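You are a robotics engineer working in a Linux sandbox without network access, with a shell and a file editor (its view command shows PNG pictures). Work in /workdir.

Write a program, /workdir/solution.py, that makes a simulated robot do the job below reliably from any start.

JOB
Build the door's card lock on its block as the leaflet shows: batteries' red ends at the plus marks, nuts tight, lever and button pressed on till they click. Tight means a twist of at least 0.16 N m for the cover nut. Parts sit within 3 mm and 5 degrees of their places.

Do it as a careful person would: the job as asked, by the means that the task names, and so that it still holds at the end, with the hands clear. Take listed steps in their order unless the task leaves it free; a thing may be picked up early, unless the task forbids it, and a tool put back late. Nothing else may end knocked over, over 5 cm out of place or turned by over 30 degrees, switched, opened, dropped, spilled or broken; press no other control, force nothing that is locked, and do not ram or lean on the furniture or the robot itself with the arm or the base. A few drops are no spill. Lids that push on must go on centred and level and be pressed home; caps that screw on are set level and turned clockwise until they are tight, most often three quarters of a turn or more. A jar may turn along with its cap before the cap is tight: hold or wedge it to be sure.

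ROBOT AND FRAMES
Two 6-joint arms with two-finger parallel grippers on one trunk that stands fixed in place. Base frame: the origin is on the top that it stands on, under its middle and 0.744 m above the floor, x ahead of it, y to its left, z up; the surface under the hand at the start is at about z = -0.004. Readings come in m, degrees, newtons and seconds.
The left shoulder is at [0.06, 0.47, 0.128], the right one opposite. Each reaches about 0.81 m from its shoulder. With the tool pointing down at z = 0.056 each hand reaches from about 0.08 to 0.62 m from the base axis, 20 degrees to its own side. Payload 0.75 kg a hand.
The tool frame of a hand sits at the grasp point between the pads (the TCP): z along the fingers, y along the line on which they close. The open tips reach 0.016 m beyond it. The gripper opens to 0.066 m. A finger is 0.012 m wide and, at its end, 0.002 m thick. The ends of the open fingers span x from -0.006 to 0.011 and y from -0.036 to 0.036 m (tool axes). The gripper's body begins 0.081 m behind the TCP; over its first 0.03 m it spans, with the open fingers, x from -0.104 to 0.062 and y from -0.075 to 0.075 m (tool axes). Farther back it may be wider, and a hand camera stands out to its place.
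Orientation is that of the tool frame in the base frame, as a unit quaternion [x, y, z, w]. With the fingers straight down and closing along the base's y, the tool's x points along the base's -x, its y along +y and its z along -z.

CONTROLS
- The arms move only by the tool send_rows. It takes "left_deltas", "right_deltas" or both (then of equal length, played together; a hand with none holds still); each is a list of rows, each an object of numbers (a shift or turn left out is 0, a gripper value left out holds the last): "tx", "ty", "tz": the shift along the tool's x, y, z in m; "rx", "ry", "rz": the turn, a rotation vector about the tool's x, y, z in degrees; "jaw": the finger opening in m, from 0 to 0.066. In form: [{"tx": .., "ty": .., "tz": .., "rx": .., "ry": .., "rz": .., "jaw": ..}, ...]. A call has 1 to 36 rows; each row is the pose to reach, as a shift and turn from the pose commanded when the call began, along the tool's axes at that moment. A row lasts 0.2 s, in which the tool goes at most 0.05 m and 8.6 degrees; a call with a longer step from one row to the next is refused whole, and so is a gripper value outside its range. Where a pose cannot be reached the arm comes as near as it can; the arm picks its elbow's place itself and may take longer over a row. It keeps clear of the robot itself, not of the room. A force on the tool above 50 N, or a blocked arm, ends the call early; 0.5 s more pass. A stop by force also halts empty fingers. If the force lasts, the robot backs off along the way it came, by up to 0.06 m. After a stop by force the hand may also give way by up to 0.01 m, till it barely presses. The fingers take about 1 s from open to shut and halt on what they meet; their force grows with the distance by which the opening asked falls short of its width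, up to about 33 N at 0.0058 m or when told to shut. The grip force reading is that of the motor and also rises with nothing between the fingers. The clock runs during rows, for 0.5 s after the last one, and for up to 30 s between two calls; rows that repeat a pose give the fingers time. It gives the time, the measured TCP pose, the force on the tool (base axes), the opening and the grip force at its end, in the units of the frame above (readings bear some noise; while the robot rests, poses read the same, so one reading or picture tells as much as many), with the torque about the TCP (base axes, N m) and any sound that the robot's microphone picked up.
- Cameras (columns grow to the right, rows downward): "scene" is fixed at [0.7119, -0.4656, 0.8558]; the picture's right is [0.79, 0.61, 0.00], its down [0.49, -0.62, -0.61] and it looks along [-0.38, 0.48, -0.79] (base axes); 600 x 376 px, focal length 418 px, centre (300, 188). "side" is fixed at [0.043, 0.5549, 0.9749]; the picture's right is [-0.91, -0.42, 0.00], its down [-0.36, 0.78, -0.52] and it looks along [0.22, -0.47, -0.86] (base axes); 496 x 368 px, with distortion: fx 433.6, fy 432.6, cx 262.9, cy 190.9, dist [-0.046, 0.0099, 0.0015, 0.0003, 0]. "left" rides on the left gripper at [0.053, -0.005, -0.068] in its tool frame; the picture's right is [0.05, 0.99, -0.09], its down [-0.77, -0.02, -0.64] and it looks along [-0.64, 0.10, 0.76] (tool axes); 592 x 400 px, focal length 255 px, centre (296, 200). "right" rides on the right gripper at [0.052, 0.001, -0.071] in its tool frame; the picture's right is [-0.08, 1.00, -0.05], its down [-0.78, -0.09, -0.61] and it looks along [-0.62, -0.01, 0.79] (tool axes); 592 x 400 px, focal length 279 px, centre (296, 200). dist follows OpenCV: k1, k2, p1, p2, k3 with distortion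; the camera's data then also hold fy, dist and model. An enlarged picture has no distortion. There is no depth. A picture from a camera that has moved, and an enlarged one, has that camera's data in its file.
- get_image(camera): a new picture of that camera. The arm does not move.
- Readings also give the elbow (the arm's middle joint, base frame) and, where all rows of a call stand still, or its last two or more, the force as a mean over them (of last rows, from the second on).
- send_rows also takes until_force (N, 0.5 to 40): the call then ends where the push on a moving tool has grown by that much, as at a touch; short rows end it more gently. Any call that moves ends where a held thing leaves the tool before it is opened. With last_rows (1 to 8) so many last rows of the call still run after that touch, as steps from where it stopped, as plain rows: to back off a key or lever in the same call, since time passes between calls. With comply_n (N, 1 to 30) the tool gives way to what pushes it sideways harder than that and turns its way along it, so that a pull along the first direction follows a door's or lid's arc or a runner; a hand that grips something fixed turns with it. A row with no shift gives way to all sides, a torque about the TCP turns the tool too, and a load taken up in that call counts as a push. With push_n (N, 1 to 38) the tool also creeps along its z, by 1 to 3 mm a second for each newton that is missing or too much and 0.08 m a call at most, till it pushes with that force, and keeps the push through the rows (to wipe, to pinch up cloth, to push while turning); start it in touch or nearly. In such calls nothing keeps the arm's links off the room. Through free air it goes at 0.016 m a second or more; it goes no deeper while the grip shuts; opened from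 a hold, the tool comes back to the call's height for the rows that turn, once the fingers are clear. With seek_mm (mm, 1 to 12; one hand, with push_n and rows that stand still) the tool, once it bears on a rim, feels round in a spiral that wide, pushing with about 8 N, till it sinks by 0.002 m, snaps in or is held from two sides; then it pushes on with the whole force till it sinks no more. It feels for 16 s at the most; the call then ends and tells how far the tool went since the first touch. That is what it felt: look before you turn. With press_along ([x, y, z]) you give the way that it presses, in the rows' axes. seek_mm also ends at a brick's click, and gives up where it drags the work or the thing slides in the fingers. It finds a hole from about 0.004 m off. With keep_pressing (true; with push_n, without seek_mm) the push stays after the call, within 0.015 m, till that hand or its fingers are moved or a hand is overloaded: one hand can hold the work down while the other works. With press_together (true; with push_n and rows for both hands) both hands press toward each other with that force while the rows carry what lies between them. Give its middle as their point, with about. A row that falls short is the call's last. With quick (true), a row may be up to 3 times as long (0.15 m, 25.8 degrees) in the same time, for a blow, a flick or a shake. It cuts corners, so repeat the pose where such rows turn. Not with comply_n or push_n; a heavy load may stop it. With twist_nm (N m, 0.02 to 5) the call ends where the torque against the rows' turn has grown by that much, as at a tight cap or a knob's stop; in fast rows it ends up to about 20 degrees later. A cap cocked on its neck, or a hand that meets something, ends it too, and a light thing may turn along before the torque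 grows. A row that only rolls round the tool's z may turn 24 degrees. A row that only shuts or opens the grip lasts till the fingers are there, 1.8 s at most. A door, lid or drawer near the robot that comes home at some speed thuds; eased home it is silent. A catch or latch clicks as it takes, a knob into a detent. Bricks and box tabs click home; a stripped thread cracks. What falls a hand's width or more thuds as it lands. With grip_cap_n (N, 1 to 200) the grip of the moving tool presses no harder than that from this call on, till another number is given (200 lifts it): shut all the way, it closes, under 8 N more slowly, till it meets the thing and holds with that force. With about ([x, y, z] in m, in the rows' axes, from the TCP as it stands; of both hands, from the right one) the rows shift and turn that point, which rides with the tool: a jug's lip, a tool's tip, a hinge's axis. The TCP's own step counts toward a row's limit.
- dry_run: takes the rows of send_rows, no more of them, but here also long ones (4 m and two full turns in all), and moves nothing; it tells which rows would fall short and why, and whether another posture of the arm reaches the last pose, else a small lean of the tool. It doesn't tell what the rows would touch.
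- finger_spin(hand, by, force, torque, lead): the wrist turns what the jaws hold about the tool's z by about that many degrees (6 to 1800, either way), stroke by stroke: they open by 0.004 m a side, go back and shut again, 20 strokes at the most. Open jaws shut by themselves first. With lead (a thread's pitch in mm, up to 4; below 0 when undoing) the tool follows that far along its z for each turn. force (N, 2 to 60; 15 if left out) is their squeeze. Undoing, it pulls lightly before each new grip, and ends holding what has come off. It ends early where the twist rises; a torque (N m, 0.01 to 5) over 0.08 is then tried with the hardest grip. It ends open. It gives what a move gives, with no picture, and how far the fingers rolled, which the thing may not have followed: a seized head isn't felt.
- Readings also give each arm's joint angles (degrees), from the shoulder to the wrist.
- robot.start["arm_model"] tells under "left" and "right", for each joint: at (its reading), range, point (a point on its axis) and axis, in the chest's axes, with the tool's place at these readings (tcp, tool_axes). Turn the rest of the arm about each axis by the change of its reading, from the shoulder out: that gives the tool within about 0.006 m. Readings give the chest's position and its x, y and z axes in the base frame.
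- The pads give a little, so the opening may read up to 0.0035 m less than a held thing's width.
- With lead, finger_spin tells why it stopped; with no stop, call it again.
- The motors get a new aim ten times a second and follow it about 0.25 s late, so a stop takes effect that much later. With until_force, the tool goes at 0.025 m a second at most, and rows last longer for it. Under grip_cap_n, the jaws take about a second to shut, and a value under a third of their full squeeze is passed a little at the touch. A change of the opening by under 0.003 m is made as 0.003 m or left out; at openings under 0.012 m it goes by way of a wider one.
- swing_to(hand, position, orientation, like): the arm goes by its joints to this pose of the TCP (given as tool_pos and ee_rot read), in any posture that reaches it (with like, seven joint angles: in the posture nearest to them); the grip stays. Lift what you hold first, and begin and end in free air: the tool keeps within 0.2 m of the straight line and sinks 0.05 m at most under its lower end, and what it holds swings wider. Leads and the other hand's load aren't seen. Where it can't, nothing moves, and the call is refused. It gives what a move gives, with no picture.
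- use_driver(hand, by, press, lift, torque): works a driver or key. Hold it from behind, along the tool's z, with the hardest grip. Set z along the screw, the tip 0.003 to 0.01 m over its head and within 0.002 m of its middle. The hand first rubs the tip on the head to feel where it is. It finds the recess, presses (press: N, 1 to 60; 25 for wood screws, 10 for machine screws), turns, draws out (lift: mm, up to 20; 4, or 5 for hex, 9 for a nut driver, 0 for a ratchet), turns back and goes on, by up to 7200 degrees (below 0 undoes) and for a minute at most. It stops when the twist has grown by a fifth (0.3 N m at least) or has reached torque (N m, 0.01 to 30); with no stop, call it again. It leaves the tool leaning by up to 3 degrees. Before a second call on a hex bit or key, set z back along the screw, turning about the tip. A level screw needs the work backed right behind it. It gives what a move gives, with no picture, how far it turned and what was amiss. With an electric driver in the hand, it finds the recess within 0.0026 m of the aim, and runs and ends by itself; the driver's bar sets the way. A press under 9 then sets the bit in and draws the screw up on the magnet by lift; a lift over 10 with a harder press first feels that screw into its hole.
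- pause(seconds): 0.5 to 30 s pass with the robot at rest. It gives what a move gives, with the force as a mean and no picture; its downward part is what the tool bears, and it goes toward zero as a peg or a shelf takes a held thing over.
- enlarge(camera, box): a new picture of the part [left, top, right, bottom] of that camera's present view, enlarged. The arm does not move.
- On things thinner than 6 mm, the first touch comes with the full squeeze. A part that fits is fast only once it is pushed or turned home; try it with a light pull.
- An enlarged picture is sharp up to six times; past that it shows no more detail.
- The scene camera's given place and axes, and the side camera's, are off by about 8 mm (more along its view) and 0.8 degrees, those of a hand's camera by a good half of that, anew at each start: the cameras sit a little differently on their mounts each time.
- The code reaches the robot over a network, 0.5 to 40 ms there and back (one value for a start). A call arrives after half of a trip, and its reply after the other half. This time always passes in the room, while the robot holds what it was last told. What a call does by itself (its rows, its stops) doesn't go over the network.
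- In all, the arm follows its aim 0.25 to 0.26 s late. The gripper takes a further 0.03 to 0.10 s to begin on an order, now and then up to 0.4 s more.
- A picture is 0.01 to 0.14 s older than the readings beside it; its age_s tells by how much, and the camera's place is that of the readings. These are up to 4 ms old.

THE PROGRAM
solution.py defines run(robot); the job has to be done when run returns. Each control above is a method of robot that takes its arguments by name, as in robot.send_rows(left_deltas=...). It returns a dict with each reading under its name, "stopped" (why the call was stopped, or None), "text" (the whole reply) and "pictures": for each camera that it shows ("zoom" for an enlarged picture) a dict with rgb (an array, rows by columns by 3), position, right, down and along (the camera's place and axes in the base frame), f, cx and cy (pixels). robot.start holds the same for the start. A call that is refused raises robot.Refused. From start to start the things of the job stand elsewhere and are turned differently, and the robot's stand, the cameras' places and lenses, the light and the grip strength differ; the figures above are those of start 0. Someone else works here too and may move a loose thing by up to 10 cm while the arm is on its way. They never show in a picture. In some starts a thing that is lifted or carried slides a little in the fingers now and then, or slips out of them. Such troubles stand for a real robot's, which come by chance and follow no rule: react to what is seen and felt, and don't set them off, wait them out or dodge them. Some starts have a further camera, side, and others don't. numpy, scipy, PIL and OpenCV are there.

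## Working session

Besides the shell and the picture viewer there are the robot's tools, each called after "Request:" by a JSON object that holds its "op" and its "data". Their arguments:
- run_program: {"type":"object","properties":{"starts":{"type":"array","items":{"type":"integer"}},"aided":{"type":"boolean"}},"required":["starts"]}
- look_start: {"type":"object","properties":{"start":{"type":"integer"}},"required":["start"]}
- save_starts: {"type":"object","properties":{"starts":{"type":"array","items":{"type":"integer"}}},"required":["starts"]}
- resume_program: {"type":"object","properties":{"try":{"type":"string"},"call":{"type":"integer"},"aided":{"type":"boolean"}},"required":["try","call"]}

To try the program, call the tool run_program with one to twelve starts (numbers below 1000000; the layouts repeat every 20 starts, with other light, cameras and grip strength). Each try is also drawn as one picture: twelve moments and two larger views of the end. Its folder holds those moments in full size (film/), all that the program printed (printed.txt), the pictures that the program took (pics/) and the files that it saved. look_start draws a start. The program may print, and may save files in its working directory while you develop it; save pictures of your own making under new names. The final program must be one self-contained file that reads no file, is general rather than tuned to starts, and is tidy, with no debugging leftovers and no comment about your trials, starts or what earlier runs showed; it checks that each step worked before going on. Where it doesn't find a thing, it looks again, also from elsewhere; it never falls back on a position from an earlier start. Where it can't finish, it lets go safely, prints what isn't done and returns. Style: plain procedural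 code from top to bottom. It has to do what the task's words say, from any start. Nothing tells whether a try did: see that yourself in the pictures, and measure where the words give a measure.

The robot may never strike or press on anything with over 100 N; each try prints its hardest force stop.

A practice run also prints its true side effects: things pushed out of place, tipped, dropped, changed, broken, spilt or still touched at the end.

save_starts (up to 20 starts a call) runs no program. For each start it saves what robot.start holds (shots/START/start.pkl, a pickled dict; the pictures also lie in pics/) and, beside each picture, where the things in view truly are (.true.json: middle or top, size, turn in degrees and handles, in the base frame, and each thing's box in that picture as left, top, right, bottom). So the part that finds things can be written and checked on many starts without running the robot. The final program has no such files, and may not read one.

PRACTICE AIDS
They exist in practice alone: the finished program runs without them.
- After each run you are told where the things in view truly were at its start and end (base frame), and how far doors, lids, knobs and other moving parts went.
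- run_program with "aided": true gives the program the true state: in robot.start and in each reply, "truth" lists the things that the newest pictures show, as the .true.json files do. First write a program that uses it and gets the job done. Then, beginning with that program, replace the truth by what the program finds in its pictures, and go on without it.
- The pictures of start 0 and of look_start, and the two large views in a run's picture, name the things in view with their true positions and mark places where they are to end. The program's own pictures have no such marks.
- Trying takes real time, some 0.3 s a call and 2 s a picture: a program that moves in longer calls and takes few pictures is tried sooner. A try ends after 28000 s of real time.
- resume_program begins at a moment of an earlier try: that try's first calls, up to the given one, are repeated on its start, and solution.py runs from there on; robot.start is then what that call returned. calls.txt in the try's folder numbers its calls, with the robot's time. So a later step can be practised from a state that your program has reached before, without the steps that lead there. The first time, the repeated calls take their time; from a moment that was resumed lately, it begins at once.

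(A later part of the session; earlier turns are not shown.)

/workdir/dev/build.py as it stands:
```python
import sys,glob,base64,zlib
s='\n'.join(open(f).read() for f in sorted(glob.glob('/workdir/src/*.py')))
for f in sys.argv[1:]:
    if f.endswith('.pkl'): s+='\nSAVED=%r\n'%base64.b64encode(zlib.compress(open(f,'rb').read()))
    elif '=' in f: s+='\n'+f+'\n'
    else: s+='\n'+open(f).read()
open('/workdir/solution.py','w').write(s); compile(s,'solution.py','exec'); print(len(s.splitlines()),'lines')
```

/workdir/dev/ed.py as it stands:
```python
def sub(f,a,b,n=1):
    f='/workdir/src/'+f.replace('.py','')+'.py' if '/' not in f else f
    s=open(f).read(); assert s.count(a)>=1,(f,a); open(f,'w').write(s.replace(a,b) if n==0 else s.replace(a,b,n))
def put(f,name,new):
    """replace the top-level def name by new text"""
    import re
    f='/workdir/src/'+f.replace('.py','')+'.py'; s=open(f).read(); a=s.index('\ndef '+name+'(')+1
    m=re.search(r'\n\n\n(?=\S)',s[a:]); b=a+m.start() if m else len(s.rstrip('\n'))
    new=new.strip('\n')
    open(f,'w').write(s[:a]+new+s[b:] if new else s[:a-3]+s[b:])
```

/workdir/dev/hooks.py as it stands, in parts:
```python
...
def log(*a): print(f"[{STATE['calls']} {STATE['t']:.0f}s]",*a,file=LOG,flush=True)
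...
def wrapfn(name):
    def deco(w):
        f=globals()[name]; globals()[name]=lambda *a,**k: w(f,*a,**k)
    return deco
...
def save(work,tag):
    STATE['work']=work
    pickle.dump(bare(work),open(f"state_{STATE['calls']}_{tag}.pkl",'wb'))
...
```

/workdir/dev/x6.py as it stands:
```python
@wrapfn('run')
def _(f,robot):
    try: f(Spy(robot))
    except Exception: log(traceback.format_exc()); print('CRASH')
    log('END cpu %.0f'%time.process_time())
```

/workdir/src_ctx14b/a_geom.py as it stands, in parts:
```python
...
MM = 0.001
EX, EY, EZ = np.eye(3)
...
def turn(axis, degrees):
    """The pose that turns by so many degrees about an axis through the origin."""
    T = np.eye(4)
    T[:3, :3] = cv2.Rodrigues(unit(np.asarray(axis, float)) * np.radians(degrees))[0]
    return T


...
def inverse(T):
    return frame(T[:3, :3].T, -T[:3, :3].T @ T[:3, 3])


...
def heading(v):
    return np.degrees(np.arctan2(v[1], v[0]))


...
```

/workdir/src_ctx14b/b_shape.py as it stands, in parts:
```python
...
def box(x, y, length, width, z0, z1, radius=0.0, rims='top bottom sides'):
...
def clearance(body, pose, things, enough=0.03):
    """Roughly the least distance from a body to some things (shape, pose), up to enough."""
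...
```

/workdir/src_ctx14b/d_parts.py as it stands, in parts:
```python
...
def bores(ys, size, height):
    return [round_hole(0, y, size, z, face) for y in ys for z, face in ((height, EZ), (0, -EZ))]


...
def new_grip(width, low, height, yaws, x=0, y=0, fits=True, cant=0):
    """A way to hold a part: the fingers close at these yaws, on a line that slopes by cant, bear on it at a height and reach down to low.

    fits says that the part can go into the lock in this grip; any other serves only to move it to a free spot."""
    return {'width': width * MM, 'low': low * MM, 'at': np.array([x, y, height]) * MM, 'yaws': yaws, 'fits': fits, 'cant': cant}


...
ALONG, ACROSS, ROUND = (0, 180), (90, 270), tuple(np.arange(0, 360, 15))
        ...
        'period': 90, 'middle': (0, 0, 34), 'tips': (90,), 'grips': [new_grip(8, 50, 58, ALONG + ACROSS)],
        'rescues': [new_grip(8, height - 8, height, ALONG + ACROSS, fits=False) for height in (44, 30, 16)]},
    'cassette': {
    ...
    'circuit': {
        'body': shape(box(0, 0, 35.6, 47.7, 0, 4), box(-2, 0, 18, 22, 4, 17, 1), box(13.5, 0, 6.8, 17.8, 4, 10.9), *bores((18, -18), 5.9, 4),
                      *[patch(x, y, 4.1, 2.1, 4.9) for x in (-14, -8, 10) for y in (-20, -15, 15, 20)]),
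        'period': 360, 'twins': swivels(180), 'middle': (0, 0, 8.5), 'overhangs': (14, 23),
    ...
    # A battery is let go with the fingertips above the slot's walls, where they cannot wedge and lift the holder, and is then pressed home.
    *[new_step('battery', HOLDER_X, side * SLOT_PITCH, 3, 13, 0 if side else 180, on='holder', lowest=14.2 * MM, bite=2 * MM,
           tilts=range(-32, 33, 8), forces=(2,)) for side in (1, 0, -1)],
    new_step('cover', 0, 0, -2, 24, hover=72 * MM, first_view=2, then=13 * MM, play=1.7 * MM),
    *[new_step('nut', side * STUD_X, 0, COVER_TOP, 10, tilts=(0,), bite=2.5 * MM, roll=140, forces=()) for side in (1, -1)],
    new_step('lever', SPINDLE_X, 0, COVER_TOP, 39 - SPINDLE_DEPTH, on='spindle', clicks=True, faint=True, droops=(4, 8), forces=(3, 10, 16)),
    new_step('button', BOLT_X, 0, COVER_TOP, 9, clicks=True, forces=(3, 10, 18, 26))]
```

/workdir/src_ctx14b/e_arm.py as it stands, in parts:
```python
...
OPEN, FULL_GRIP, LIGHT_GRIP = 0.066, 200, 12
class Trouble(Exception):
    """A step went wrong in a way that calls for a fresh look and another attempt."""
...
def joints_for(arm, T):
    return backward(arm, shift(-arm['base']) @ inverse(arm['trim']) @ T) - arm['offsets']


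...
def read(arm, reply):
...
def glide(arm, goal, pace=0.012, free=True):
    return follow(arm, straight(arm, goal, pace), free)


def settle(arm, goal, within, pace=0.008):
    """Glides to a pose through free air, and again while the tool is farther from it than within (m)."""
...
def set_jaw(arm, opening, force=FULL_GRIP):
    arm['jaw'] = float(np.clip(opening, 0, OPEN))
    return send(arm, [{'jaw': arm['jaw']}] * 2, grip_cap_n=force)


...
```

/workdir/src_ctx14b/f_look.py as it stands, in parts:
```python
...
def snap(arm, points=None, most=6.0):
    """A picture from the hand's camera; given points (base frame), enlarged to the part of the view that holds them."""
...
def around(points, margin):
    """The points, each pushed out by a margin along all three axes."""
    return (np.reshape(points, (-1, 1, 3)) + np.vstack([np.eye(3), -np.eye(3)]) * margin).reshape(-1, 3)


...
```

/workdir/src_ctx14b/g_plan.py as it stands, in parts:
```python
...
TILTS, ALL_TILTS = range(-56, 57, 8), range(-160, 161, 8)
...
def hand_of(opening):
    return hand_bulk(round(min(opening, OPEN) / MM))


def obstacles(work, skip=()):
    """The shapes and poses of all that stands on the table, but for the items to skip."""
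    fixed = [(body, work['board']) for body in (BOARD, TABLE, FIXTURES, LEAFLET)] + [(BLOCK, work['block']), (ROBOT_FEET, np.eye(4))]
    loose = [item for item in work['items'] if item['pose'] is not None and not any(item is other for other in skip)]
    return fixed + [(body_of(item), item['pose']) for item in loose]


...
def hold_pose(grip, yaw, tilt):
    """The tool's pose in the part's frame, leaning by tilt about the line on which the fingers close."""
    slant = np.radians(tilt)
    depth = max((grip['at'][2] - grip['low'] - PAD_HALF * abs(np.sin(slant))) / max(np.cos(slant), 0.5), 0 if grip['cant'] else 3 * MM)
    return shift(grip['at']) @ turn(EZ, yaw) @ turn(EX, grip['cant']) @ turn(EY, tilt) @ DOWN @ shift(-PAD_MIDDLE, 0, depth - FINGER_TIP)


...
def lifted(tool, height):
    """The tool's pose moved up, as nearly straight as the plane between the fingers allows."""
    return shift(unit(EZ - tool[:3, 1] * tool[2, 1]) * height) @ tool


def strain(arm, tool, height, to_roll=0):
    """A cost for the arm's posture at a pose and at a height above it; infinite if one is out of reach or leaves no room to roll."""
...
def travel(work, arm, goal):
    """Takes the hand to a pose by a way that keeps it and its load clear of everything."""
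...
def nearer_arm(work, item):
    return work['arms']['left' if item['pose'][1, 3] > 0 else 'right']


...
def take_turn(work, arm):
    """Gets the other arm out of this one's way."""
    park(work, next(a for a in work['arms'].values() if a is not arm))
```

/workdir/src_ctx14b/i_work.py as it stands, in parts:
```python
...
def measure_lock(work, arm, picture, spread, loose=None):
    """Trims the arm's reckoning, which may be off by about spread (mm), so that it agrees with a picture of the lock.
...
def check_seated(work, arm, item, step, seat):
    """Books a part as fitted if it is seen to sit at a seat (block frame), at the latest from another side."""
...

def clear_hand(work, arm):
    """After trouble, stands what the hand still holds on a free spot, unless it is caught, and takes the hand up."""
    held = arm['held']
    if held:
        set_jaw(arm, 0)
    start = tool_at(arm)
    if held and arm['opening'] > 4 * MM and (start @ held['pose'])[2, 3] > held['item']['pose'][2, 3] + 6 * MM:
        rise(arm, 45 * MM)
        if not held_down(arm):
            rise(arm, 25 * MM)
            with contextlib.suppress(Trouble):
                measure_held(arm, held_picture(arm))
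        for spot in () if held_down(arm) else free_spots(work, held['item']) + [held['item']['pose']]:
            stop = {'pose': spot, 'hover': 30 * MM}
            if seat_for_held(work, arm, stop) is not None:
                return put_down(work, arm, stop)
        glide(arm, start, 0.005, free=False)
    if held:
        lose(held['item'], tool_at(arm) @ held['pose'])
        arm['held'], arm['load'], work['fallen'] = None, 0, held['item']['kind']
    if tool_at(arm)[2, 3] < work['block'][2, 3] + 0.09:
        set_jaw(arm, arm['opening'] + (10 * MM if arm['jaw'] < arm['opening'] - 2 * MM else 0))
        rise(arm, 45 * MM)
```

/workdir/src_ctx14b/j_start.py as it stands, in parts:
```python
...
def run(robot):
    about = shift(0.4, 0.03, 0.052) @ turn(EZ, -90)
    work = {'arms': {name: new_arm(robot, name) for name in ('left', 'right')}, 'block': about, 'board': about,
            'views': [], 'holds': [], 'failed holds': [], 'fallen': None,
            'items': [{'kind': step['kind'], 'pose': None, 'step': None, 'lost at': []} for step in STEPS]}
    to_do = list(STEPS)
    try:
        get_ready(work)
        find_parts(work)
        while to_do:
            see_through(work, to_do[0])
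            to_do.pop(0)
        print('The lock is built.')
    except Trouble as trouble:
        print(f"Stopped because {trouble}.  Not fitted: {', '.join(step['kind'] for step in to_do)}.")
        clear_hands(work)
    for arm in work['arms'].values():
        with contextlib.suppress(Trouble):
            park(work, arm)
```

```bash
cd /workdir && cat > /tmp/e.py <<'EOF'
exec(open('/workdir/dev/ed.py').read())
sub('i_work','''def clear_hand(work, arm):''','''def nudge_lever(work, item):
    """Closes the fingers loosely round the place where the lever's free end belongs, and looks at it again."""
    step, arm, grip = item['step'], nearer_arm(work, item), new_grip(23, 25, 30, (90,), 0, -70)
    hold = min((step['seat'] @ hold_pose(grip, *grip['yaws'], tilt) for tilt in TILTS), key=lambda h: strain(arm, work['block'] @ h, 40 * MM))
    take_turn(work, arm)
    arm['jaw'] = OPEN
    travel(work, arm, lifted(work['block'] @ hold, 40 * MM))
    measure_lock(work, arm, snap(arm, around(item['pose'][:3, 3], 60 * MM)), 2)
    settle(arm, work['block'] @ hold, 1.0 * MM)
    set_jaw(arm, grip['width'])
    set_jaw(arm, OPEN)
    glide(arm, lifted(work['block'] @ hold, 40 * MM))
    check_seated(work, arm, item, step, step['seat'])


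def square_lever(work):
    """The lever may have turned within the spindle's play while it was pressed on; if so, it is turned back."""
    item = next(item for item in work['items'] if item['kind'] == 'lever')

    def askew():
        return abs(heading((inverse(work['block']) @ item['pose'])[:3, 0]))

    for allowed in (1.8, 2.5, 3.5):
        if askew() > allowed:
            nudge_lever(work, item)
    if askew() > 3.5:
        raise Trouble("the lever won't stay square")


def clear_hand(work, arm):''')
sub('j_start','''            to_do.pop(0)
''','''            to_do.pop(0)
        square_lever(work)
''')
sub('j_start','''{', '.join(step['kind'] for step in to_do)}."''','''{', '.join(step['kind'] for step in to_do) or 'nothing'}."''')
EOF
python3 /tmp/e.py
cat > dev/x10.py <<'EOF'
@wrapfn('square_lever')
def _(f,work):
    item=next(i for i in work['items'] if i['kind']=='lever'); step=item['step']; seat=step['seat']
    by=5 if STATE['calls']%2 else -5
    log('SPOIL lever by',by); save(work,'15')
    step['seat']=seat@turn(EZ,by)
    try: nudge_lever(work,item)
    finally: step['seat']=seat
    log('SQUARE from %.1f'%heading((inverse(work['block']) @ item['pose'])[:3, 0]))
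    try: return f(work)
    finally: log('SQUARE to %.1f'%heading((inverse(work['block']) @ item['pose'])[:3, 0]))
EOF
python3 dev/build.py dev/hooks.py dev/x10.py dev/x6.py ATTEMPTS=8; awk 'length>140{print FILENAME": "FNR": "length}' src/*.py; cat src/f_look.py | head -90
```

```text
2490 lines
src/d_parts.py: 124: 141
src/d_parts.py: 128: 149
src/d_parts.py: 220: 141
src/i_work.py: 491: 142

# ---------------------------------------------------------------- looking through the hand cameras

def camera_at(arm):
    return tool_at(arm) @ arm['mount']


def view_pose(arm, spot, yaw, tilt, bank, far):
    """The tool's pose that has a spot at a distance in the part of the camera's view that the fingers leave free."""
    facing = turn(EZ, yaw) @ turn(EX, bank) @ turn(EY, tilt) @ DOWN
    return shift(spot - carry(facing @ arm['mount'], unit(np.array([0, -0.38, 1])) * far)) @ facing


def snap(arm, points=None, most=6.0):
    """A picture from the hand's camera; given points (base frame), enlarged to the part of the view that holds them."""
    robot, name, size = arm['robot'], arm['name'], arm['size']
    if points is None:
        return prepare(robot.get_image(camera=name)['pictures'][name])
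    lens = {'f': arm['lens']['f'], 'centre': np.array([arm['lens']['cx'], arm['lens']['cy']])}
    at = np.clip(project(lens, carry(inverse(camera_at(arm)), points)), 0, size)
    half = size / 2 * np.clip((np.ptp(at, axis=0) / size).max(), 1 / most, 0.95)
    middle = np.clip((at.min(0) + at.max(0)) / 2, half, size - half)
    return prepare(robot.enlarge(camera=name, box=[float(v) for v in (*(middle - half), *(middle + half))])['pictures']['zoom'])


def side_by_side(left, right):
    """Two adjoining pictures as one, with the brighter one dimmed to match the other."""
    a, b = left[:, -2:].astype(float), right[:, :2].astype(float)
    usable = (np.maximum(a, b) < 245) & (np.minimum(a, b) > 20)
    gain = np.median(a[usable] / b[usable]) if usable.any() else 1
    return np.hstack([left * min(1 / gain, 1), right * min(gain, 1)]).astype(np.uint8)


def panorama(arm):
    """The half of the camera's view that the fingers leave free, at twice the size."""
    width, height = (int(v) // 2 for v in arm['size'])
    left, right = (arm['robot'].enlarge(camera=arm['name'], box=[x, 0, x + width, height])['pictures']['zoom'] for x in (0, width))
    return prepare(dict(left, rgb=side_by_side(left['rgb'], right['rgb'])))


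def around(points, margin):
    """The points, each pushed out by a margin along all three axes."""
    return (np.reshape(points, (-1, 1, 3)) + np.vstack([np.eye(3), -np.eye(3)]) * margin).reshape(-1, 3)


def finger_screen(arm):
    return shape(*finger_pieces(arm['opening'], FINGER)), inverse(arm['mount']), 1.0 * MM


def find_mount(arm):
    """Corrects the camera's given place on the gripper from the look of the fingers."""
    fingers, given = shape(*finger_pieces(arm['opening'], FINGER[:2], (0, 1, 3, 4, 7))), inverse(arm['mount'])
    pictures = [snap(arm, around(carry(tool_at(arm), fingers['points']), 6 * MM), 2.0)]
    facing = frame(np.diag([1, -1, -1]), carry(given, (0, 0, 0.012)))
    tries = search(pictures[0], fingers, [shift(0, 0, d * MM) @ given for d in range(-20, 21, 2)], facing, 0.016, 0.5 * MM, keep=8)
    fits = [fit(pictures, fingers, pose, reach=2 * MM, prior=stiffness(10, 10, 0.4, 0.4), expected=given) for _, pose in tries]
    pose, share = max(fits, key=lambda f: f[1], default=(given, 0))
    if share > 0.45:
        arm['mount'] = inverse(pose)


def find_block(arm, picture, guess, radius, yaws):
    """The block's pose in the camera's frame, sought round a guess (base frame), with the share of its edges that were found."""
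    seen, screens = inverse(camera_at(arm)) @ guess, [finger_screen(arm)]
    tries = search(picture, BLOCK, [seen @ turn(EZ, yaw) for yaw in yaws], seen, radius, max(radius / 45, 1.5 * MM), screens, 6)
    fits = [fit([picture], BLOCK, pose, screens, min(12 * MM, radius / 2)) for _, pose in tries]
    return max(fits, key=lambda f: f[1], default=(seen, 0))


def calibrate_arms(work):
    """Finds the joints' offsets, the shoulders' shifts and the block's pose that best explain all views of the block."""
    arms, first = list(work['arms'].values()), work['block']

    def misses(x):
        for arm, y in zip(arms, x[:18].reshape(2, 9)):
            arm['offsets'], arm['base'] = y[:6], y[6:] * MM
        work['block'] = nudge(first, np.r_[x[18:21] * MM, 0, 0, np.radians(x[21])])
        steps = np.array([gap(work['block'], tool_at(arm, q) @ arm['mount'] @ seen) for arm, q, seen in work['views']])
        steps = steps / np.r_[[0.7 * MM] * 3, np.radians([0.3, 0.3, 0.15])]
        return np.r_[steps.ravel(), x[:18] / np.tile([0.7, 0.7, 0.7, 2.5, 2.5, 3, 2, 2, 1.5], 2)]

    start = np.r_[np.concatenate([np.r_[arm['offsets'], arm['base'] / MM] for arm in arms]), np.zeros(4)]
    misses(least_squares(misses, start, loss='soft_l1', f_scale=2).x)
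```

```bash
cd /workdir && cat > /tmp/e.py <<'EOF'
exec(open('/workdir/dev/ed.py').read())
sub('i_work','''    step, arm, grip = item['step'], nearer_arm(work, item), new_grip(23, 25, 30, (90,), 0, -70)
    hold = min((step['seat'] @ hold_pose(grip, *grip['yaws'], tilt) for tilt in TILTS), key=lambda h: strain(arm, work['block'] @ h, 40 * MM))
''','''    step, arm, grip = item['step'], nearer_arm(work, item), new_grip(23, 25, 30, ACROSS, 0, -70)
    holds = [step['seat'] @ hold_pose(grip, 90, tilt) for tilt in TILTS]
    hold = min(holds, key=lambda pose: strain(arm, work['block'] @ pose, 40 * MM))
''')
sub('d_parts','''box(13.5, 0, 6.8, 17.8, 4, 10.9), *bores((18, -18), 5.9, 4),
                      *[patch''','''box(13.5, 0, 6.8, 17.8, 4, 10.9),
                      *bores((18, -18), 5.9, 4), *[patch''')
sub('d_parts','''[125, -120]), 'rescues\'''','''[125, -120]),
        'rescues\'''')
sub('d_parts','''on='spindle', clicks=True, faint=True, droops''','''on='spindle',
             clicks=True, faint=True, droops''')
sub('d_parts','''bite=2 * MM,
           tilts''','''bite=2 * MM,
               tilts''')
EOF
python3 /tmp/e.py; python3 dev/build.py dev/hooks.py dev/x10.py dev/x6.py ATTEMPTS=8; awk 'length>140{print FILENAME": "FNR": "length}' src/*.py
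cat > /tmp/t.py <<'EOF'
import glob,pickle,os
os.chdir('/tmp')
exec('\n'.join(open(f).read() for f in sorted(glob.glob('/workdir/src/*.py'))))
for d in sorted(glob.glob('/workdir/runs/05[458]_*')):
    f=glob.glob(d+'/state_*_14.pkl')
    if not f: continue
    work=pickle.load(open(f[0],'rb'))
    item=next(i for i in work['items'] if i['kind']=='lever')
    step, arm, grip = item['step'], nearer_arm(work, item), new_grip(23, 25, 30, ACROSS, 0, -70)
    c=[(strain(arm, work['block']@step['seat'] @ hold_pose(grip, 90, tilt),40*MM),tilt) for tilt in TILTS]
    t=min(c)[1]; T=work['block']@step['seat'] @ hold_pose(grip, 90, t)
    print(d[-12:],arm['name'],'%.1f'%min(c)[0],t,joints_for(arm,T).round(),'%.1f'%(clearance(hand_of(OPEN),T,obstacles(work))*1000),'%.1f'%heading((inverse(work['block']) @ item['pose'])[:3, 0]))
EOF
python3 /tmp/t.py
```

```text
2493 lines
054_start151 left 0.0 0 [48. 22. 80.  2. 79. 44.] 20.0 2.1
054_start152 left 0.1 -8 [66. 33. 62. -4. 82. 70.] 21.3 -0.3
054_start154 left 0.6 -16 [ 66.  36.  57. -17.  83.  69.] 22.2 0.2
054_start156 left 0.0 0 [58. 31. 65. -3. 85. 56.] 19.2 -2.1
054_start157 left 0.0 0 [57. 32. 63.  2. 86. 51.] 21.7 0.6
054_start159 left 0.0 0 [54. 18. 86.  0. 74. 52.] 21.5 0.9
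054_start161 left 0.0 0 [51. 16. 89.  0. 75. 49.] 19.6 -0.2
054_start162 right 0.2 -8 [62. 34. 60. -5. 80. 64.] 21.9 0.1
054_start163 left 0.0 0 [51. 24. 76.  3. 80. 45.] 21.5 -0.3
054_start165 left 0.0 0 [50. 12. 96. -4. 73. 45.] 22.0 0.1
054_start166 left 0.0 0 [58. 23. 77.  1. 82. 56.] 22.2 0.1
054_start169 left 0.0 0 [49. 20. 83.  3. 76. 49.] 21.5 -0.2
055_start168 left 0.0 0 [54. 20. 83.  1. 76. 50.] 22.1 -0.2
055_start170 left 0.0 0 [52. 30. 67. -1. 85. 60.] 21.6 0.5
055_start171 left 0.0 0 [48. 21. 81.  2. 79. 44.] 21.1 -0.7
055_start172 left 0.2 -8 [66. 33. 61. -4. 83. 70.] 19.1 -1.2
055_start173 left 0.0 0 [51. 26. 73.  0. 80. 43.] 21.8 0.4
055_start174 right 0.3 -8 [63. 35. 57. -6. 84. 57.] 19.8 1.6
055_start175 left 0.2 -8 [63. 34. 61. -8. 82. 72.] 21.9 -0.5
055_start176 left 0.0 0 [58. 31. 65. -3. 85. 56.] 21.5 -0.1
055_start177 left 0.0 0 [57. 32. 63.  2. 86. 51.] 21.8 0.8
055_start179 left 0.0 0 [54. 18. 85.  0. 75. 53.] 21.9 -0.3
058_start180 left 0.0 0 [52. 21. 81.  4. 75. 56.] 21.6 -0.4
058_start181 left 0.0 0 [51. 15. 89.  0. 74. 48.] 21.9 -0.1
058_start182 right 0.2 -8 [62. 34. 60. -5. 80. 64.] 21.2 -0.9
058_start183 left 0.0 0 [51. 24. 76.  3. 80. 45.] 22.1 -0.1
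058_start184 left 0.1 -8 [58. 31. 64. -7. 81. 57.] 21.0 1.2
058_start185 left 0.0 0 [50. 12. 95. -4. 73. 46.] 22.1 0.0
058_start186 left 0.0 0 [58. 23. 77.  1. 82. 56.] 21.9 -0.4
058_start187 left 0.0 0 [58. 24. 77. -3. 79. 54.] 19.4 3.2
058_start188 left 0.0 0 [54. 20. 83.  1. 75. 50.] 21.8 -0.1
058_start189 left 0.0 0 [49. 20. 82.  3. 76. 49.] 21.9 0.2
058_start190 left 0.0 0 [52. 30. 66. -1. 86. 59.] 21.5 0.3
058_start191 left 0.0 0 [48. 21. 81.  2. 79. 44.] 22.1 -0.0
```

Request:
{"op": "run_program", "data": {"starts": [192,193,194,195,196,197,198,199,200,201,202,203]}}

```text
start 192: the program ran to its end; ended at 1399 s after 912 calls; force stops 0; side effects: none; picture: runs/059_start192/film.png
truly, at the start (base frame, m): square spindle middle [0.374, 0.203, 0.039], turned -44.0 degrees; spring cassette middle [0.405, 0.326, 0.011], turned -124.0 degrees; clutch wheel middle [0.334, 0.25, 0.011], turned -116.0 degrees; bolt bush middle [0.221, -0.388, 0.011], turned -90.0 degrees; lock motor middle [0.286, 0.219, 0.015], turned -114.0 degrees; reader circuit middle [0.251, 0.346, 0.009], turned 118.0 degrees; battery holder middle [0.47, -0.353, 0.012], turned -50.0 degrees; lock battery middle [0.473, -0.244, 0.012], turned 98.0 degrees; lock battery middle [0.161, -0.211, 0.012], turned -59.0 degrees; lock battery middle [0.148, -0.093, 0.012], turned -51.0 degrees; lock cover middle [0.228, -0.067, 0.026], turned 87.0 degrees; cover nut middle [0.251, -0.28, 0.013], turned 85.0 degrees; cover nut middle [0.189, 0.308, 0.013], turned -93.0 degrees; bolt button middle [0.33, -0.472, 0.005], turned -120.0 degrees; lock lever middle [0.161, 0.176, 0.017], turned -156.0 degrees; lock block middle [0.363, -0.053, 0.047], turned -86.0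 degrees
truly, at the end (base frame, m): square spindle middle [0.359, 0.003, 0.065], turned -177.0 degrees; spring cassette middle [0.359, 0.003, 0.057], turned 92.0 degrees; clutch wheel middle [0.359, 0.003, 0.069], turned -178.0 degrees; bolt bush middle [0.355, 0.05, 0.057], turned 44.0 degrees; lock motor middle [0.361, -0.04, 0.061], turned 94.0 degrees; reader circuit middle [0.364, -0.075, 0.059], turned -86.0 degrees; battery holder middle [0.368, -0.138, 0.058], turned -86.0 degrees; lock battery middle [0.386, -0.137, 0.061], turned -86.0 degrees; lock battery middle [0.368, -0.138, 0.061], turned 94.0 degrees; lock battery middle [0.35, -0.14, 0.061], turned -86.0 degrees; lock cover middle [0.363, -0.051, 0.07], turned -86.0 degrees; cover nut middle [0.37, -0.187, 0.088], turned 107.0 degrees; cover nut middle [0.354, 0.084, 0.088], turned -172.0 degrees; bolt button middle [0.356, 0.05, 0.092], turned -104.0 degrees; lock lever middle [0.319, 0.0, 0.098], turned -86.0 degrees; lock block middle [0.362, -0.052, 0.047], turned -86.0 degrees
The lock is built.

start 193: the program ran to its end; ended at 1446 s after 879 calls; force stops 0; side effects: none; picture: runs/059_start193/film.png
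truly, at the start (base frame, m): square spindle middle [0.501, 0.265, 0.043], turned -169.0 degrees; spring cassette middle [0.273, 0.42, 0.015], turned 1.0 degrees; clutch wheel middle [0.453, 0.289, 0.015], turned 86.0 degrees; bolt bush middle [0.483, 0.404, 0.016], turned -114.0 degrees; lock motor middle [0.547, 0.274, 0.02], turned 100.0 degrees; reader circuit middle [0.348, 0.428, 0.018], turned 21.0 degrees; battery holder middle [0.432, -0.335, 0.017], turned -163.0 degrees; lock battery middle [0.334, -0.215, 0.016], turned -173.0 degrees; lock battery middle [0.193, -0.134, 0.016], turned 170.0 degrees; lock battery middle [0.241, -0.183, 0.016], turned 85.0 degrees; lock cover middle [0.23, 0.044, 0.03], turned -100.0 degrees; cover nut middle [0.254, -0.241, 0.018], turned -90.0 degrees; cover nut middle [0.285, -0.275, 0.018], turned -106.0 degrees; bolt button middle [0.337, -0.32, 0.021], turned 169.0 degrees; lock lever middle [0.262, 0.331, 0.022], turned 96.0 degrees; lock block middle [0.424, 0.032, 0.052], turned -97.0 degrees
truly, at the end (base frame, m): square spindle middle [0.43, 0.086, 0.069], turned -7.0 degrees; spring cassette middle [0.43, 0.087, 0.061], turned -7.0 degrees; clutch wheel middle [0.43, 0.086, 0.073], turned -9.0 degrees; bolt bush middle [0.436, 0.133, 0.062], turned -20.0 degrees; lock motor middle [0.424, 0.043, 0.066], turned 83.0 degrees; reader circuit middle [0.419, 0.008, 0.064], turned -97.0 degrees; battery holder middle [0.411, -0.055, 0.063], turned -97.0 degrees; lock battery middle [0.429, -0.056, 0.065], turned -97.0 degrees; lock battery middle [0.394, -0.052, 0.065], turned -97.0 degrees; lock battery middle [0.411, -0.054, 0.065], turned 83.0 degrees; lock cover middle [0.422, 0.032, 0.074], turned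 -98.0 degrees; cover nut middle [0.44, 0.167, 0.093], turned -94.0 degrees; cover nut middle [0.405, -0.103, 0.093], turned -5.0 degrees; bolt button middle [0.436, 0.133, 0.096], turned -35.0 degrees; lock lever middle [0.391, 0.092, 0.103], turned -97.0 degrees; door lock work board middle [0.365, 0.039, 0.015], turned -97.0 degrees
Once more: the wheel is not where it was.
The lock is built.

start 194: the program ran to its end; ended at 1405 s after 887 calls; force stops 0; side effects: none; picture: runs/059_start194/film.png
truly, at the start (base frame, m): square spindle middle [0.425, 0.212, 0.043], turned 152.0 degrees; spring cassette middle [0.23, 0.325, 0.015], turned 159.0 degrees; clutch wheel middle [0.426, 0.275, 0.015], turned 61.0 degrees; bolt bush middle [0.468, 0.299, 0.016], turned -50.0 degrees; lock motor middle [0.327, 0.148, 0.02], turned 110.0 degrees; reader circuit middle [0.397, 0.325, 0.018], turned -97.0 degrees; battery holder middle [0.454, -0.479, 0.006], turned -13.0 degrees; lock battery middle [0.524, -0.315, 0.015], turned 174.0 degrees; lock battery middle [0.222, -0.305, 0.016], turned 92.0 degrees; lock battery middle [0.183, -0.166, 0.016], turned -66.0 degrees; lock cover middle [0.245, -0.045, 0.03], turned -89.0 degrees; cover nut middle [0.272, -0.342, 0.018], turned 93.0 degrees; cover nut middle [0.354, -0.423, 0.018], turned -81.0 degrees; bolt button middle [0.378, -0.469, 0.01], turned -155.0 degrees; lock lever middle [0.188, 0.156, 0.019], turned -75.0 degrees; lock block middle [0.397, -0.053, 0.052], turned -86.0 degrees
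truly, at the end (base frame, m): square spindle middle [0.394, 0.002, 0.069], turned -178.0 degrees; clutch wheel middle [0.394, 0.001, 0.073], turned -179.0 degrees; bolt bush middle [0.391, 0.048, 0.062], turned 59.0 degrees; lock motor middle [0.396, -0.042, 0.066], turned 94.0 degrees; reader circuit middle [0.399, -0.077, 0.064], turned -87.0 degrees; battery holder middle [0.402, -0.141, 0.063], turned -87.0 degrees; lock battery middle [0.421, -0.14, 0.065], turned -87.0 degrees; lock battery middle [0.403, -0.14, 0.065], turned 94.0 degrees; lock battery middle [0.385, -0.141, 0.065], turned -87.0 degrees; lock cover middle [0.398, -0.052, 0.074], turned -86.0 degrees; cover nut middle [0.389, 0.082, 0.093], turned -23.0 degrees; cover nut middle [0.406, -0.189, 0.093], turned 69.0 degrees; bolt button middle [0.391, 0.049, 0.096], turned -131.0 degrees; lock lever middle [0.355, -0.001, 0.103], turned -87.0 degrees; lock block middle [0.398, -0.053, 0.052], turned -86.0 degrees; door lock work board middle [0.338, -0.057, 0.015], turned -86.0 degrees
The lock is built.

start 195: the program ran to its end; ended at 1572 s after 974 calls; force stops 0; side effects: none; picture: runs/059_start195/film.png
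truly, at the start (base frame, m): square spindle middle [0.425, 0.21, 0.038], turned -91.0 degrees; spring cassette middle [0.396, 0.268, 0.01], turned 136.0 degrees; clutch wheel middle [0.3, 0.091, 0.01], turned 67.0 degrees; bolt bush middle [0.292, 0.322, 0.01], turned -175.0 degrees; lock motor middle [0.221, 0.138, 0.014], turned 175.0 degrees; reader circuit middle [0.416, 0.345, 0.012], turned 177.0 degrees; battery holder middle [0.335, -0.453, 0.007], turned -41.0 degrees; lock battery middle [0.47, -0.273, 0.011], turned -85.0 degrees; lock battery middle [0.42, -0.278, 0.011], turned -85.0 degrees; lock battery middle [0.508, -0.223, 0.011], turned 86.0 degrees; lock cover middle [0.239, -0.079, 0.025], turned 85.0 degrees; cover nut middle [0.29, -0.282, 0.012], turned 130.0 degrees; cover nut middle [0.253, -0.415, 0.012], turned 67.0 degrees; bolt button middle [0.324, -0.339, 0.015], turned 28.0 degrees; lock lever middle [0.168, 0.24, 0.022], turned 164.0 degrees; lock block middle [0.398, -0.034, 0.046], turned -85.0 degrees
truly, at the end (base frame, m): square spindle middle [0.394, 0.019, 0.064], turned 96.0 degrees; spring cassette middle [0.394, 0.02, 0.056], turned -174.0 degrees; clutch wheel middle [0.394, 0.02, 0.068], turned 6.0 degrees; bolt bush middle [0.388, 0.066, 0.056], turned -109.0 degrees; lock motor middle [0.398, -0.024, 0.06], turned -84.0 degrees; reader circuit middle [0.401, -0.059, 0.058], turned -83.0 degrees; battery holder middle [0.408, -0.122, 0.057], turned -83.0 degrees; lock battery middle [0.408, -0.123, 0.06], turned 97.0 degrees; lock battery middle [0.425, -0.121, 0.06], turned -83.0 degrees; lock battery middle [0.391, -0.124, 0.06], turned -83.0 degrees; lock cover middle [0.399, -0.036, 0.069], turned -84.0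 degrees; cover nut middle [0.385, 0.1, 0.087], turned -43.0 degrees; cover nut middle [0.413, -0.171, 0.087], turned 94.0 degrees; bolt button middle [0.389, 0.066, 0.091], turned 109.0 degrees; lock lever middle [0.354, 0.015, 0.097], turned -83.0 degrees; lock block middle [0.399, -0.035, 0.046], turned -84.0 degrees
The lock is built.

start 196: the program ran to its end; ended at 1503 s after 1042 calls; force stops 0; side effects: none; picture: runs/059_start196/film.png
truly, at the start (base frame, m): square spindle middle [0.449, 0.232, 0.042], turned 71.0 degrees; spring cassette middle [0.504, 0.346, 0.014], turned 79.0 degrees; clutch wheel middle [0.364, 0.203, 0.014], turned -143.0 degrees; bolt bush middle [0.23, -0.354, 0.015], turned 113.0 degrees; lock motor middle [0.321, 0.267, 0.019], turned 152.0 degrees; reader circuit middle [0.167, 0.094, 0.015], turned 17.0 degrees; battery holder middle [0.37, -0.424, 0.011], turned -160.0 degrees; lock battery middle [0.555, -0.238, 0.004], turned -36.0 degrees; lock battery middle [0.48, -0.237, 0.015], turned -97.0 degrees; lock battery middle [0.233, -0.27, 0.015], turned -159.0 degrees; lock cover middle [0.251, 0.014, 0.029], turned 90.0 degrees; cover nut middle [0.287, -0.17, 0.017], turned -44.0 degrees; cover nut middle [0.295, 0.341, 0.017], turned -87.0 degrees; bolt button middle [0.324, -0.355, 0.02], turned -178.0 degrees; lock lever middle [0.246, 0.296, 0.026], turned -172.0 degrees; lock block middle [0.396, -0.007, 0.05], turned -91.0 degrees
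truly, at the end (base frame, m): square spindle middle [0.396, 0.048, 0.068], turned -93.0 degrees; spring cassette middle [0.396, 0.048, 0.06], turned 178.0 degrees; clutch wheel middle [0.397, 0.048, 0.072], turned 87.0 degrees; bolt bush middle [0.397, 0.095, 0.061], turned 79.0 degrees; lock motor middle [0.395, 0.004, 0.065], turned -91.0 degrees; reader circuit middle [0.395, -0.031, 0.063], turned -91.0 degrees; battery holder middle [0.394, -0.093, 0.062], turned -91.0 degrees; lock battery middle [0.395, -0.093, 0.064], turned 89.0 degrees; lock battery middle [0.412, -0.094, 0.064], turned -91.0 degrees; lock cover middle [0.396, -0.006, 0.073], turned -91.0 degrees; cover nut middle [0.393, -0.143, 0.091], turned -121.0 degrees; cover nut middle [0.398, 0.129, 0.091], turned -89.0 degrees; bolt button middle [0.397, 0.095, 0.095], turned -43.0 degrees; lock lever middle [0.357, 0.049, 0.101], turned -91.0 degrees
Once more: the battery slipped out of the fingers.
Once more: there is no clear way for the hand.
The lock is built.

start 197: the program ran to its end; ended at 1428 s after 919 calls; force stops 0; side effects: none; picture: runs/059_start197/film.png
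truly, at the start (base frame, m): square spindle middle [0.465, 0.216, 0.039], turned 158.0 degrees; spring cassette middle [0.353, 0.343, 0.011], turned -9.0 degrees; clutch wheel middle [0.407, 0.249, 0.011], turned 113.0 degrees; bolt bush middle [0.543, 0.342, 0.001], turned -105.0 degrees; lock motor middle [0.186, -0.06, 0.016], turned -177.0 degrees; reader circuit middle [0.444, 0.343, 0.014], turned 80.0 degrees; battery holder middle [0.419, -0.373, 0.013], turned 24.0 degrees; lock battery middle [0.465, -0.135, 0.012], turned 81.0 degrees; lock battery middle [0.506, -0.293, 0.001], turned -91.0 degrees; lock battery middle [0.396, -0.277, 0.012], turned 88.0 degrees; lock cover middle [0.256, -0.02, 0.026], turned 94.0 degrees; cover nut middle [0.216, -0.232, 0.014], turned -108.0 degrees; cover nut middle [0.223, -0.387, 0.014], turned 4.0 degrees; bolt button middle [0.336, -0.385, 0.017], turned -131.0 degrees; lock lever middle [0.204, 0.234, 0.015], turned -70.0 degrees; lock block middle [0.396, -0.02, 0.048], turned -94.0 degrees
truly, at the end (base frame, m): square spindle middle [0.401, 0.035, 0.065], turned 176.0 degrees; spring cassette middle [0.401, 0.035, 0.057], turned -4.0 degrees; clutch wheel middle [0.4, 0.035, 0.069], turned 173.0 degrees; bolt bush middle [0.404, 0.082, 0.058], turned -5.0 degrees; lock motor middle [0.398, -0.007, 0.062], turned -94.0 degrees; reader circuit middle [0.395, -0.043, 0.06], turned -94.0 degrees; battery holder middle [0.389, -0.107, 0.059], turned -94.0 degrees; lock battery middle [0.372, -0.106, 0.061], turned -94.0 degrees; lock battery middle [0.408, -0.109, 0.061], turned -94.0 degrees; lock battery middle [0.389, -0.107, 0.061], turned 86.0 degrees; lock cover middle [0.396, -0.018, 0.07], turned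 -94.0 degrees; cover nut middle [0.406, 0.116, 0.089], turned -45.0 degrees; cover nut middle [0.386, -0.155, 0.089], turned -61.0 degrees; bolt button middle [0.404, 0.082, 0.092], turned -30.0 degrees; lock lever middle [0.361, 0.039, 0.099], turned -95.0 degrees
The lock is built.

start 198: the program ran to its end; ended at 1677 s after 1131 calls; force stops 0; side effects: none; picture: runs/059_start198/film.png
truly, at the start (base frame, m): square spindle middle [0.433, 0.197, 0.039], turned 78.0 degrees; spring cassette middle [0.358, 0.326, 0.011], turned 27.0 degrees; clutch wheel middle [0.315, 0.178, 0.011], turned -52.0 degrees; bolt bush middle [0.35, -0.311, 0.011], turned -110.0 degrees; lock motor middle [0.288, 0.215, 0.015], turned -65.0 degrees; reader circuit middle [0.453, 0.34, 0.013], turned -154.0 degrees; battery holder middle [0.385, -0.395, 0.012], turned 3.0 degrees; lock battery middle [0.546, -0.3, 0.009], turned 12.0 degrees; lock battery middle [0.24, -0.355, 0.011], turned 176.0 degrees; lock battery middle [0.505, -0.168, 0.011], turned 77.0 degrees; lock cover middle [0.3, -0.074, 0.026], turned -85.0 degrees; cover nut middle [0.258, 0.329, 0.013], turned -20.0 degrees; cover nut middle [0.289, -0.39, 0.013], turned 162.0 degrees; bolt button middle [0.417, -0.459, 0.005], turned 127.0 degrees; lock lever middle [0.177, 0.145, 0.017], turned 174.0 degrees; lock block middle [0.408, -0.047, 0.047], turned -84.0 degrees
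truly, at the end (base frame, m): square spindle middle [0.4, 0.01, 0.065], turned -85.0 degrees; spring cassette middle [0.4, 0.01, 0.057], turned -84.0 degrees; clutch wheel middle [0.4, 0.01, 0.069], turned -175.0 degrees; bolt bush middle [0.397, 0.057, 0.057], turned -154.0 degrees; lock motor middle [0.403, -0.034, 0.061], turned 94.0 degrees; reader circuit middle [0.405, -0.069, 0.059], turned -86.0 degrees; battery holder middle [0.409, -0.132, 0.058], turned -87.0 degrees; lock battery middle [0.409, -0.132, 0.06], turned 93.0 degrees; lock battery middle [0.427, -0.132, 0.061], turned -87.0 degrees; lock battery middle [0.391, -0.133, 0.06], turned -87.0 degrees; lock cover middle [0.403, -0.046, 0.069], turned -86.0 degrees; cover nut middle [0.395, 0.091, 0.088], turned -99.0 degrees; cover nut middle [0.412, -0.181, 0.088], turned -133.0 degrees; bolt button middle [0.397, 0.057, 0.091], turned 86.0 degrees; lock lever middle [0.361, 0.006, 0.098], turned -84.0 degrees; door lock work board middle [0.349, -0.053, 0.01], turned -84.0 degrees
Once more: the nut slipped out of the fingers.
Once more: the nut is not where it was.
Once more: the nut is not where it was.
Once more: the nut is not where it was.
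Once more: the nut is not where it was.
Once more: the nut is not where it was.
The lock is built.

start 199: the program ran to its end; ended at 1543 s after 908 calls; force stops 0; side effects: none; picture: runs/059_start199/film.png
truly, at the start (base frame, m): square spindle middle [0.464, 0.285, 0.043], turned 102.0 degrees; spring cassette middle [0.524, 0.409, 0.015], turned 73.0 degrees; clutch wheel middle [0.381, 0.313, 0.015], turned -52.0 degrees; bolt bush middle [0.332, 0.46, 0.01], turned 124.0 degrees; lock motor middle [0.415, 0.353, 0.02], turned -48.0 degrees; reader circuit middle [0.393, 0.466, 0.012], turned 165.0 degrees; battery holder middle [0.334, -0.358, 0.012], turned 75.0 degrees; lock battery middle [0.172, -0.19, 0.016], turned 98.0 degrees; lock battery middle [0.332, -0.23, 0.016], turned 160.0 degrees; lock battery middle [0.212, -0.119, 0.016], turned 71.0 degrees; lock cover middle [0.212, 0.089, 0.03], turned 69.0 degrees; cover nut middle [0.25, -0.196, 0.018], turned -48.0 degrees; cover nut middle [0.248, -0.249, 0.018], turned 46.0 degrees; bolt button middle [0.294, -0.297, 0.021], turned -61.0 degrees; lock lever middle [0.296, 0.293, 0.021], turned 59.0 degrees; lock block middle [0.39, 0.052, 0.051], turned -96.0 degrees
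truly, at the end (base frame, m): square spindle middle [0.395, 0.106, 0.069], turned -6.0 degrees; spring cassette middle [0.395, 0.106, 0.061], turned 84.0 degrees; clutch wheel middle [0.395, 0.106, 0.073], turned 174.0 degrees; bolt bush middle [0.401, 0.154, 0.062], turned -62.0 degrees; lock motor middle [0.392, 0.064, 0.066], turned 85.0 degrees; reader circuit middle [0.387, 0.029, 0.064], turned -96.0 degrees; battery holder middle [0.382, -0.034, 0.063], turned -96.0 degrees; lock battery middle [0.382, -0.034, 0.065], turned 83.0 degrees; lock battery middle [0.399, -0.037, 0.065], turned -97.0 degrees; lock battery middle [0.364, -0.032, 0.065], turned -97.0 degrees; lock cover middle [0.389, 0.053, 0.074], turned -96.0 degrees; cover nut middle [0.404, 0.187, 0.092], turned -100.0 degrees; cover nut middle [0.376, -0.083, 0.092], turned 54.0 degrees; bolt button middle [0.4, 0.153, 0.096], turned -160.0 degrees; lock lever middle [0.356, 0.11, 0.102], turned -96.0 degrees; door lock work board middle [0.331, 0.058, 0.015], turned -96.0 degrees
Once more: the cover slipped out of the fingers.
The lock is built.

start 200: the program ran to its end; ended at 1601 s after 950 calls; force stops 0; side effects: none; picture: runs/059_start200/film.png
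truly, at the start (base frame, m): square spindle middle [0.427, 0.303, 0.041], turned -14.0 degrees; spring cassette middle [0.4, 0.454, 0.008], turned -47.0 degrees; clutch wheel middle [0.473, 0.341, 0.013], turned -128.0 degrees; bolt bush middle [0.455, 0.377, 0.013], turned 87.0 degrees; lock motor middle [0.33, 0.246, 0.017], turned -178.0 degrees; reader circuit middle [0.218, 0.402, 0.015], turned -77.0 degrees; battery holder middle [0.241, -0.255, 0.014], turned -178.0 degrees; lock battery middle [0.501, -0.234, 0.013], turned 60.0 degrees; lock battery middle [0.326, -0.142, 0.013], turned 176.0 degrees; lock battery middle [0.205, -0.038, 0.013], turned -137.0 degrees; lock cover middle [0.277, 0.041, 0.028], turned 98.0 degrees; cover nut middle [0.321, -0.198, 0.015], turned -21.0 degrees; cover nut middle [0.331, -0.375, 0.006], turned 45.0 degrees; bolt button middle [0.386, -0.377, 0.007], turned 86.0 degrees; lock lever middle [0.171, 0.269, 0.016], turned -59.0 degrees; lock block middle [0.412, 0.048, 0.049], turned -87.0 degrees
truly, at the end (base frame, m): square spindle middle [0.407, 0.102, 0.067], turned -178.0 degrees; spring cassette middle [0.407, 0.102, 0.059], turned -88.0 degrees; clutch wheel middle [0.407, 0.102, 0.071], turned 0.0 degrees; bolt bush middle [0.405, 0.15, 0.059], turned 59.0 degrees; lock motor middle [0.408, 0.059, 0.063], turned -87.0 degrees; reader circuit middle [0.41, 0.024, 0.061], turned -88.0 degrees; battery holder middle [0.413, -0.039, 0.06], turned -87.0 degrees; lock battery middle [0.431, -0.039, 0.062], turned -87.0 degrees; lock battery middle [0.413, -0.039, 0.062], turned 93.0 degrees; lock battery middle [0.396, -0.039, 0.062], turned -87.0 degrees; lock cover middle [0.408, 0.048, 0.072], turned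 -88.0 degrees; cover nut middle [0.415, -0.088, 0.09], turned 153.0 degrees; cover nut middle [0.403, 0.184, 0.09], turned 141.0 degrees; bolt button middle [0.405, 0.15, 0.093], turned -2.0 degrees; lock lever middle [0.367, 0.101, 0.1], turned -87.0 degrees; lock block middle [0.409, 0.048, 0.049], turned -88.0 degrees
Once more: the nut is not on its stud.
The lock is built.

start 201: the program ran to its end; ended at 1439 s after 828 calls; force stops 0; side effects: none; picture: runs/059_start201/film.png
truly, at the start (base frame, m): square spindle middle [0.451, 0.321, 0.042], turned 107.0 degrees; spring cassette middle [0.513, 0.464, 0.012], turned 121.0 degrees; clutch wheel middle [0.294, 0.283, 0.014], turned -170.0 degrees; bolt bush middle [0.441, 0.482, 0.003], turned -70.0 degrees; lock motor middle [0.182, 0.155, 0.018], turned -21.0 degrees; reader circuit middle [0.312, 0.425, 0.016], turned 65.0 degrees; battery holder middle [0.465, -0.264, 0.015], turned 29.0 degrees; lock battery middle [0.424, -0.212, 0.015], turned -168.0 degrees; lock battery middle [0.378, -0.17, 0.015], turned 96.0 degrees; lock battery middle [0.19, -0.142, 0.015], turned 34.0 degrees; lock cover middle [0.26, 0.078, 0.029], turned 92.0 degrees; cover nut middle [0.284, -0.213, 0.016], turned 179.0 degrees; cover nut middle [0.314, -0.337, 0.005], turned -169.0 degrees; bolt button middle [0.379, -0.275, 0.019], turned -173.0 degrees; lock lever middle [0.226, 0.348, 0.026], turned 179.0 degrees; lock block middle [0.398, 0.081, 0.05], turned -91.0 degrees
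truly, at the end (base frame, m): square spindle middle [0.399, 0.135, 0.068], turned -2.0 degrees; spring cassette middle [0.399, 0.135, 0.06], turned 178.0 degrees; clutch wheel middle [0.399, 0.135, 0.072], turned -2.0 degrees; bolt bush middle [0.4, 0.182, 0.06], turned -115.0 degrees; lock motor middle [0.398, 0.093, 0.064], turned 89.0 degrees; reader circuit middle [0.398, 0.056, 0.062], turned -91.0 degrees; battery holder middle [0.397, -0.006, 0.061], turned -91.0 degrees; lock battery middle [0.415, -0.006, 0.064], turned -92.0 degrees; lock battery middle [0.397, -0.005, 0.064], turned 89.0 degrees; lock battery middle [0.379, -0.006, 0.064], turned -91.0 degrees; lock cover middle [0.398, 0.079, 0.073], turned -91.0 degrees; cover nut middle [0.401, 0.216, 0.091], turned -177.0 degrees; cover nut middle [0.396, -0.056, 0.091], turned -44.0 degrees; bolt button middle [0.4, 0.182, 0.095], turned -73.0 degrees; lock lever middle [0.36, 0.136, 0.101], turned -91.0 degrees; lock block middle [0.398, 0.08, 0.05], turned -91.0 degrees
The lock is built.

start 202: the program ran to its end; ended at 1433 s after 923 calls; force stops 0; side effects: none; picture: runs/059_start202/film.png
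truly, at the start (base frame, m): square spindle middle [0.431, 0.189, 0.038], turned -87.0 degrees; spring cassette middle [0.281, 0.296, 0.01], turned -85.0 degrees; clutch wheel middle [0.314, 0.163, 0.01], turned 20.0 degrees; bolt bush middle [0.364, 0.32, 0.01], turned -162.0 degrees; lock motor middle [0.291, 0.226, 0.014], turned -49.0 degrees; reader circuit middle [0.475, 0.291, 0.012], turned -127.0 degrees; battery holder middle [0.458, -0.395, 0.011], turned -132.0 degrees; lock battery middle [0.224, -0.371, 0.011], turned -169.0 degrees; lock battery middle [0.37, -0.332, 0.011], turned 3.0 degrees; lock battery middle [0.259, -0.241, 0.011], turned 20.0 degrees; lock cover middle [0.255, -0.065, 0.025], turned 94.0 degrees; cover nut middle [0.288, -0.302, 0.012], turned 133.0 degrees; cover nut middle [0.342, -0.408, 0.012], turned -128.0 degrees; bolt button middle [0.373, -0.39, 0.015], turned 91.0 degrees; lock lever middle [0.19, 0.175, 0.016], turned 31.0 degrees; lock block middle [0.4, -0.054, 0.046], turned -86.0 degrees
truly, at the end (base frame, m): square spindle middle [0.396, 0.002, 0.064], turned 94.0 degrees; spring cassette middle [0.396, 0.001, 0.056], turned -86.0 degrees; clutch wheel middle [0.397, 0.001, 0.068], turned 93.0 degrees; bolt bush middle [0.393, 0.048, 0.056], turned -69.0 degrees; lock motor middle [0.4, -0.042, 0.06], turned 94.0 degrees; reader circuit middle [0.403, -0.078, 0.058], turned -85.0 degrees; battery holder middle [0.407, -0.141, 0.057], turned -85.0 degrees; lock battery middle [0.425, -0.139, 0.06], turned -85.0 degrees; lock battery middle [0.407, -0.141, 0.06], turned 95.0 degrees; lock cover middle [0.401, -0.054, 0.069], turned -85.0 degrees; cover nut middle [0.39, 0.082, 0.087], turned 136.0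 degrees; cover nut middle [0.411, -0.189, 0.087], turned 67.0 degrees; bolt button middle [0.393, 0.048, 0.091], turned 125.0 degrees; lock lever middle [0.357, -0.002, 0.097], turned -86.0 degrees; lock block middle [0.401, -0.054, 0.046], turned -86.0 degrees; door lock work board middle [0.34, -0.058, 0.009], turned -86.0 degrees
Once more: the wheel is not where it was.
The lock is built.

start 203: the program ran to its end; ended at 1463 s after 794 calls; force stops 0; side effects: none; picture: runs/059_start203/film.png
truly, at the start (base frame, m): square spindle middle [0.491, 0.265, 0.042], turned -142.0 degrees; spring cassette middle [0.468, 0.403, 0.014], turned -66.0 degrees; clutch wheel middle [0.439, 0.253, 0.014], turned -142.0 degrees; bolt bush middle [0.391, 0.447, 0.004], turned 37.0 degrees; lock motor middle [0.226, 0.204, 0.019], turned -9.0 degrees; reader circuit middle [0.376, 0.368, 0.017], turned 168.0 degrees; battery holder middle [0.253, -0.353, 0.012], turned -5.0 degrees; lock battery middle [0.451, -0.208, 0.015], turned 24.0 degrees; lock battery middle [0.166, -0.178, 0.015], turned 93.0 degrees; lock battery middle [0.244, -0.137, 0.015], turned 105.0 degrees; lock cover middle [0.269, 0.05, 0.029], turned 83.0 degrees; cover nut middle [0.244, -0.203, 0.017], turned 76.0 degrees; cover nut middle [0.284, -0.276, 0.017], turned 143.0 degrees; bolt button middle [0.376, -0.252, 0.02], turned 48.0 degrees; lock lever middle [0.244, 0.321, 0.017], turned -110.0 degrees; lock block middle [0.413, 0.032, 0.05], turned -97.0 degrees
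truly, at the end (base frame, m): square spindle middle [0.418, 0.087, 0.068], turned -7.0 degrees; spring cassette middle [0.419, 0.088, 0.06], turned -97.0 degrees; clutch wheel middle [0.419, 0.087, 0.072], turned -8.0 degrees; bolt bush middle [0.424, 0.134, 0.061], turned 43.0 degrees; lock motor middle [0.414, 0.045, 0.065], turned 83.0 degrees; reader circuit middle [0.408, 0.01, 0.063], turned -97.0 degrees; battery holder middle [0.401, -0.053, 0.062], turned -97.0 degrees; lock battery middle [0.419, -0.055, 0.064], turned -97.0 degrees; lock battery middle [0.401, -0.052, 0.064], turned 83.0 degrees; lock battery middle [0.384, -0.05, 0.064], turned -97.0 degrees; lock cover middle [0.411, 0.033, 0.073], turned -97.0 degrees; cover nut middle [0.429, 0.168, 0.091], turned -8.0 degrees; cover nut middle [0.395, -0.102, 0.091], turned 55.0 degrees; bolt button middle [0.424, 0.134, 0.095], turned -81.0 degrees; lock lever middle [0.379, 0.093, 0.101], turned -98.0 degrees; door lock work board middle [0.353, 0.04, 0.014], turned -97.0 degrees
The lock is built.
```

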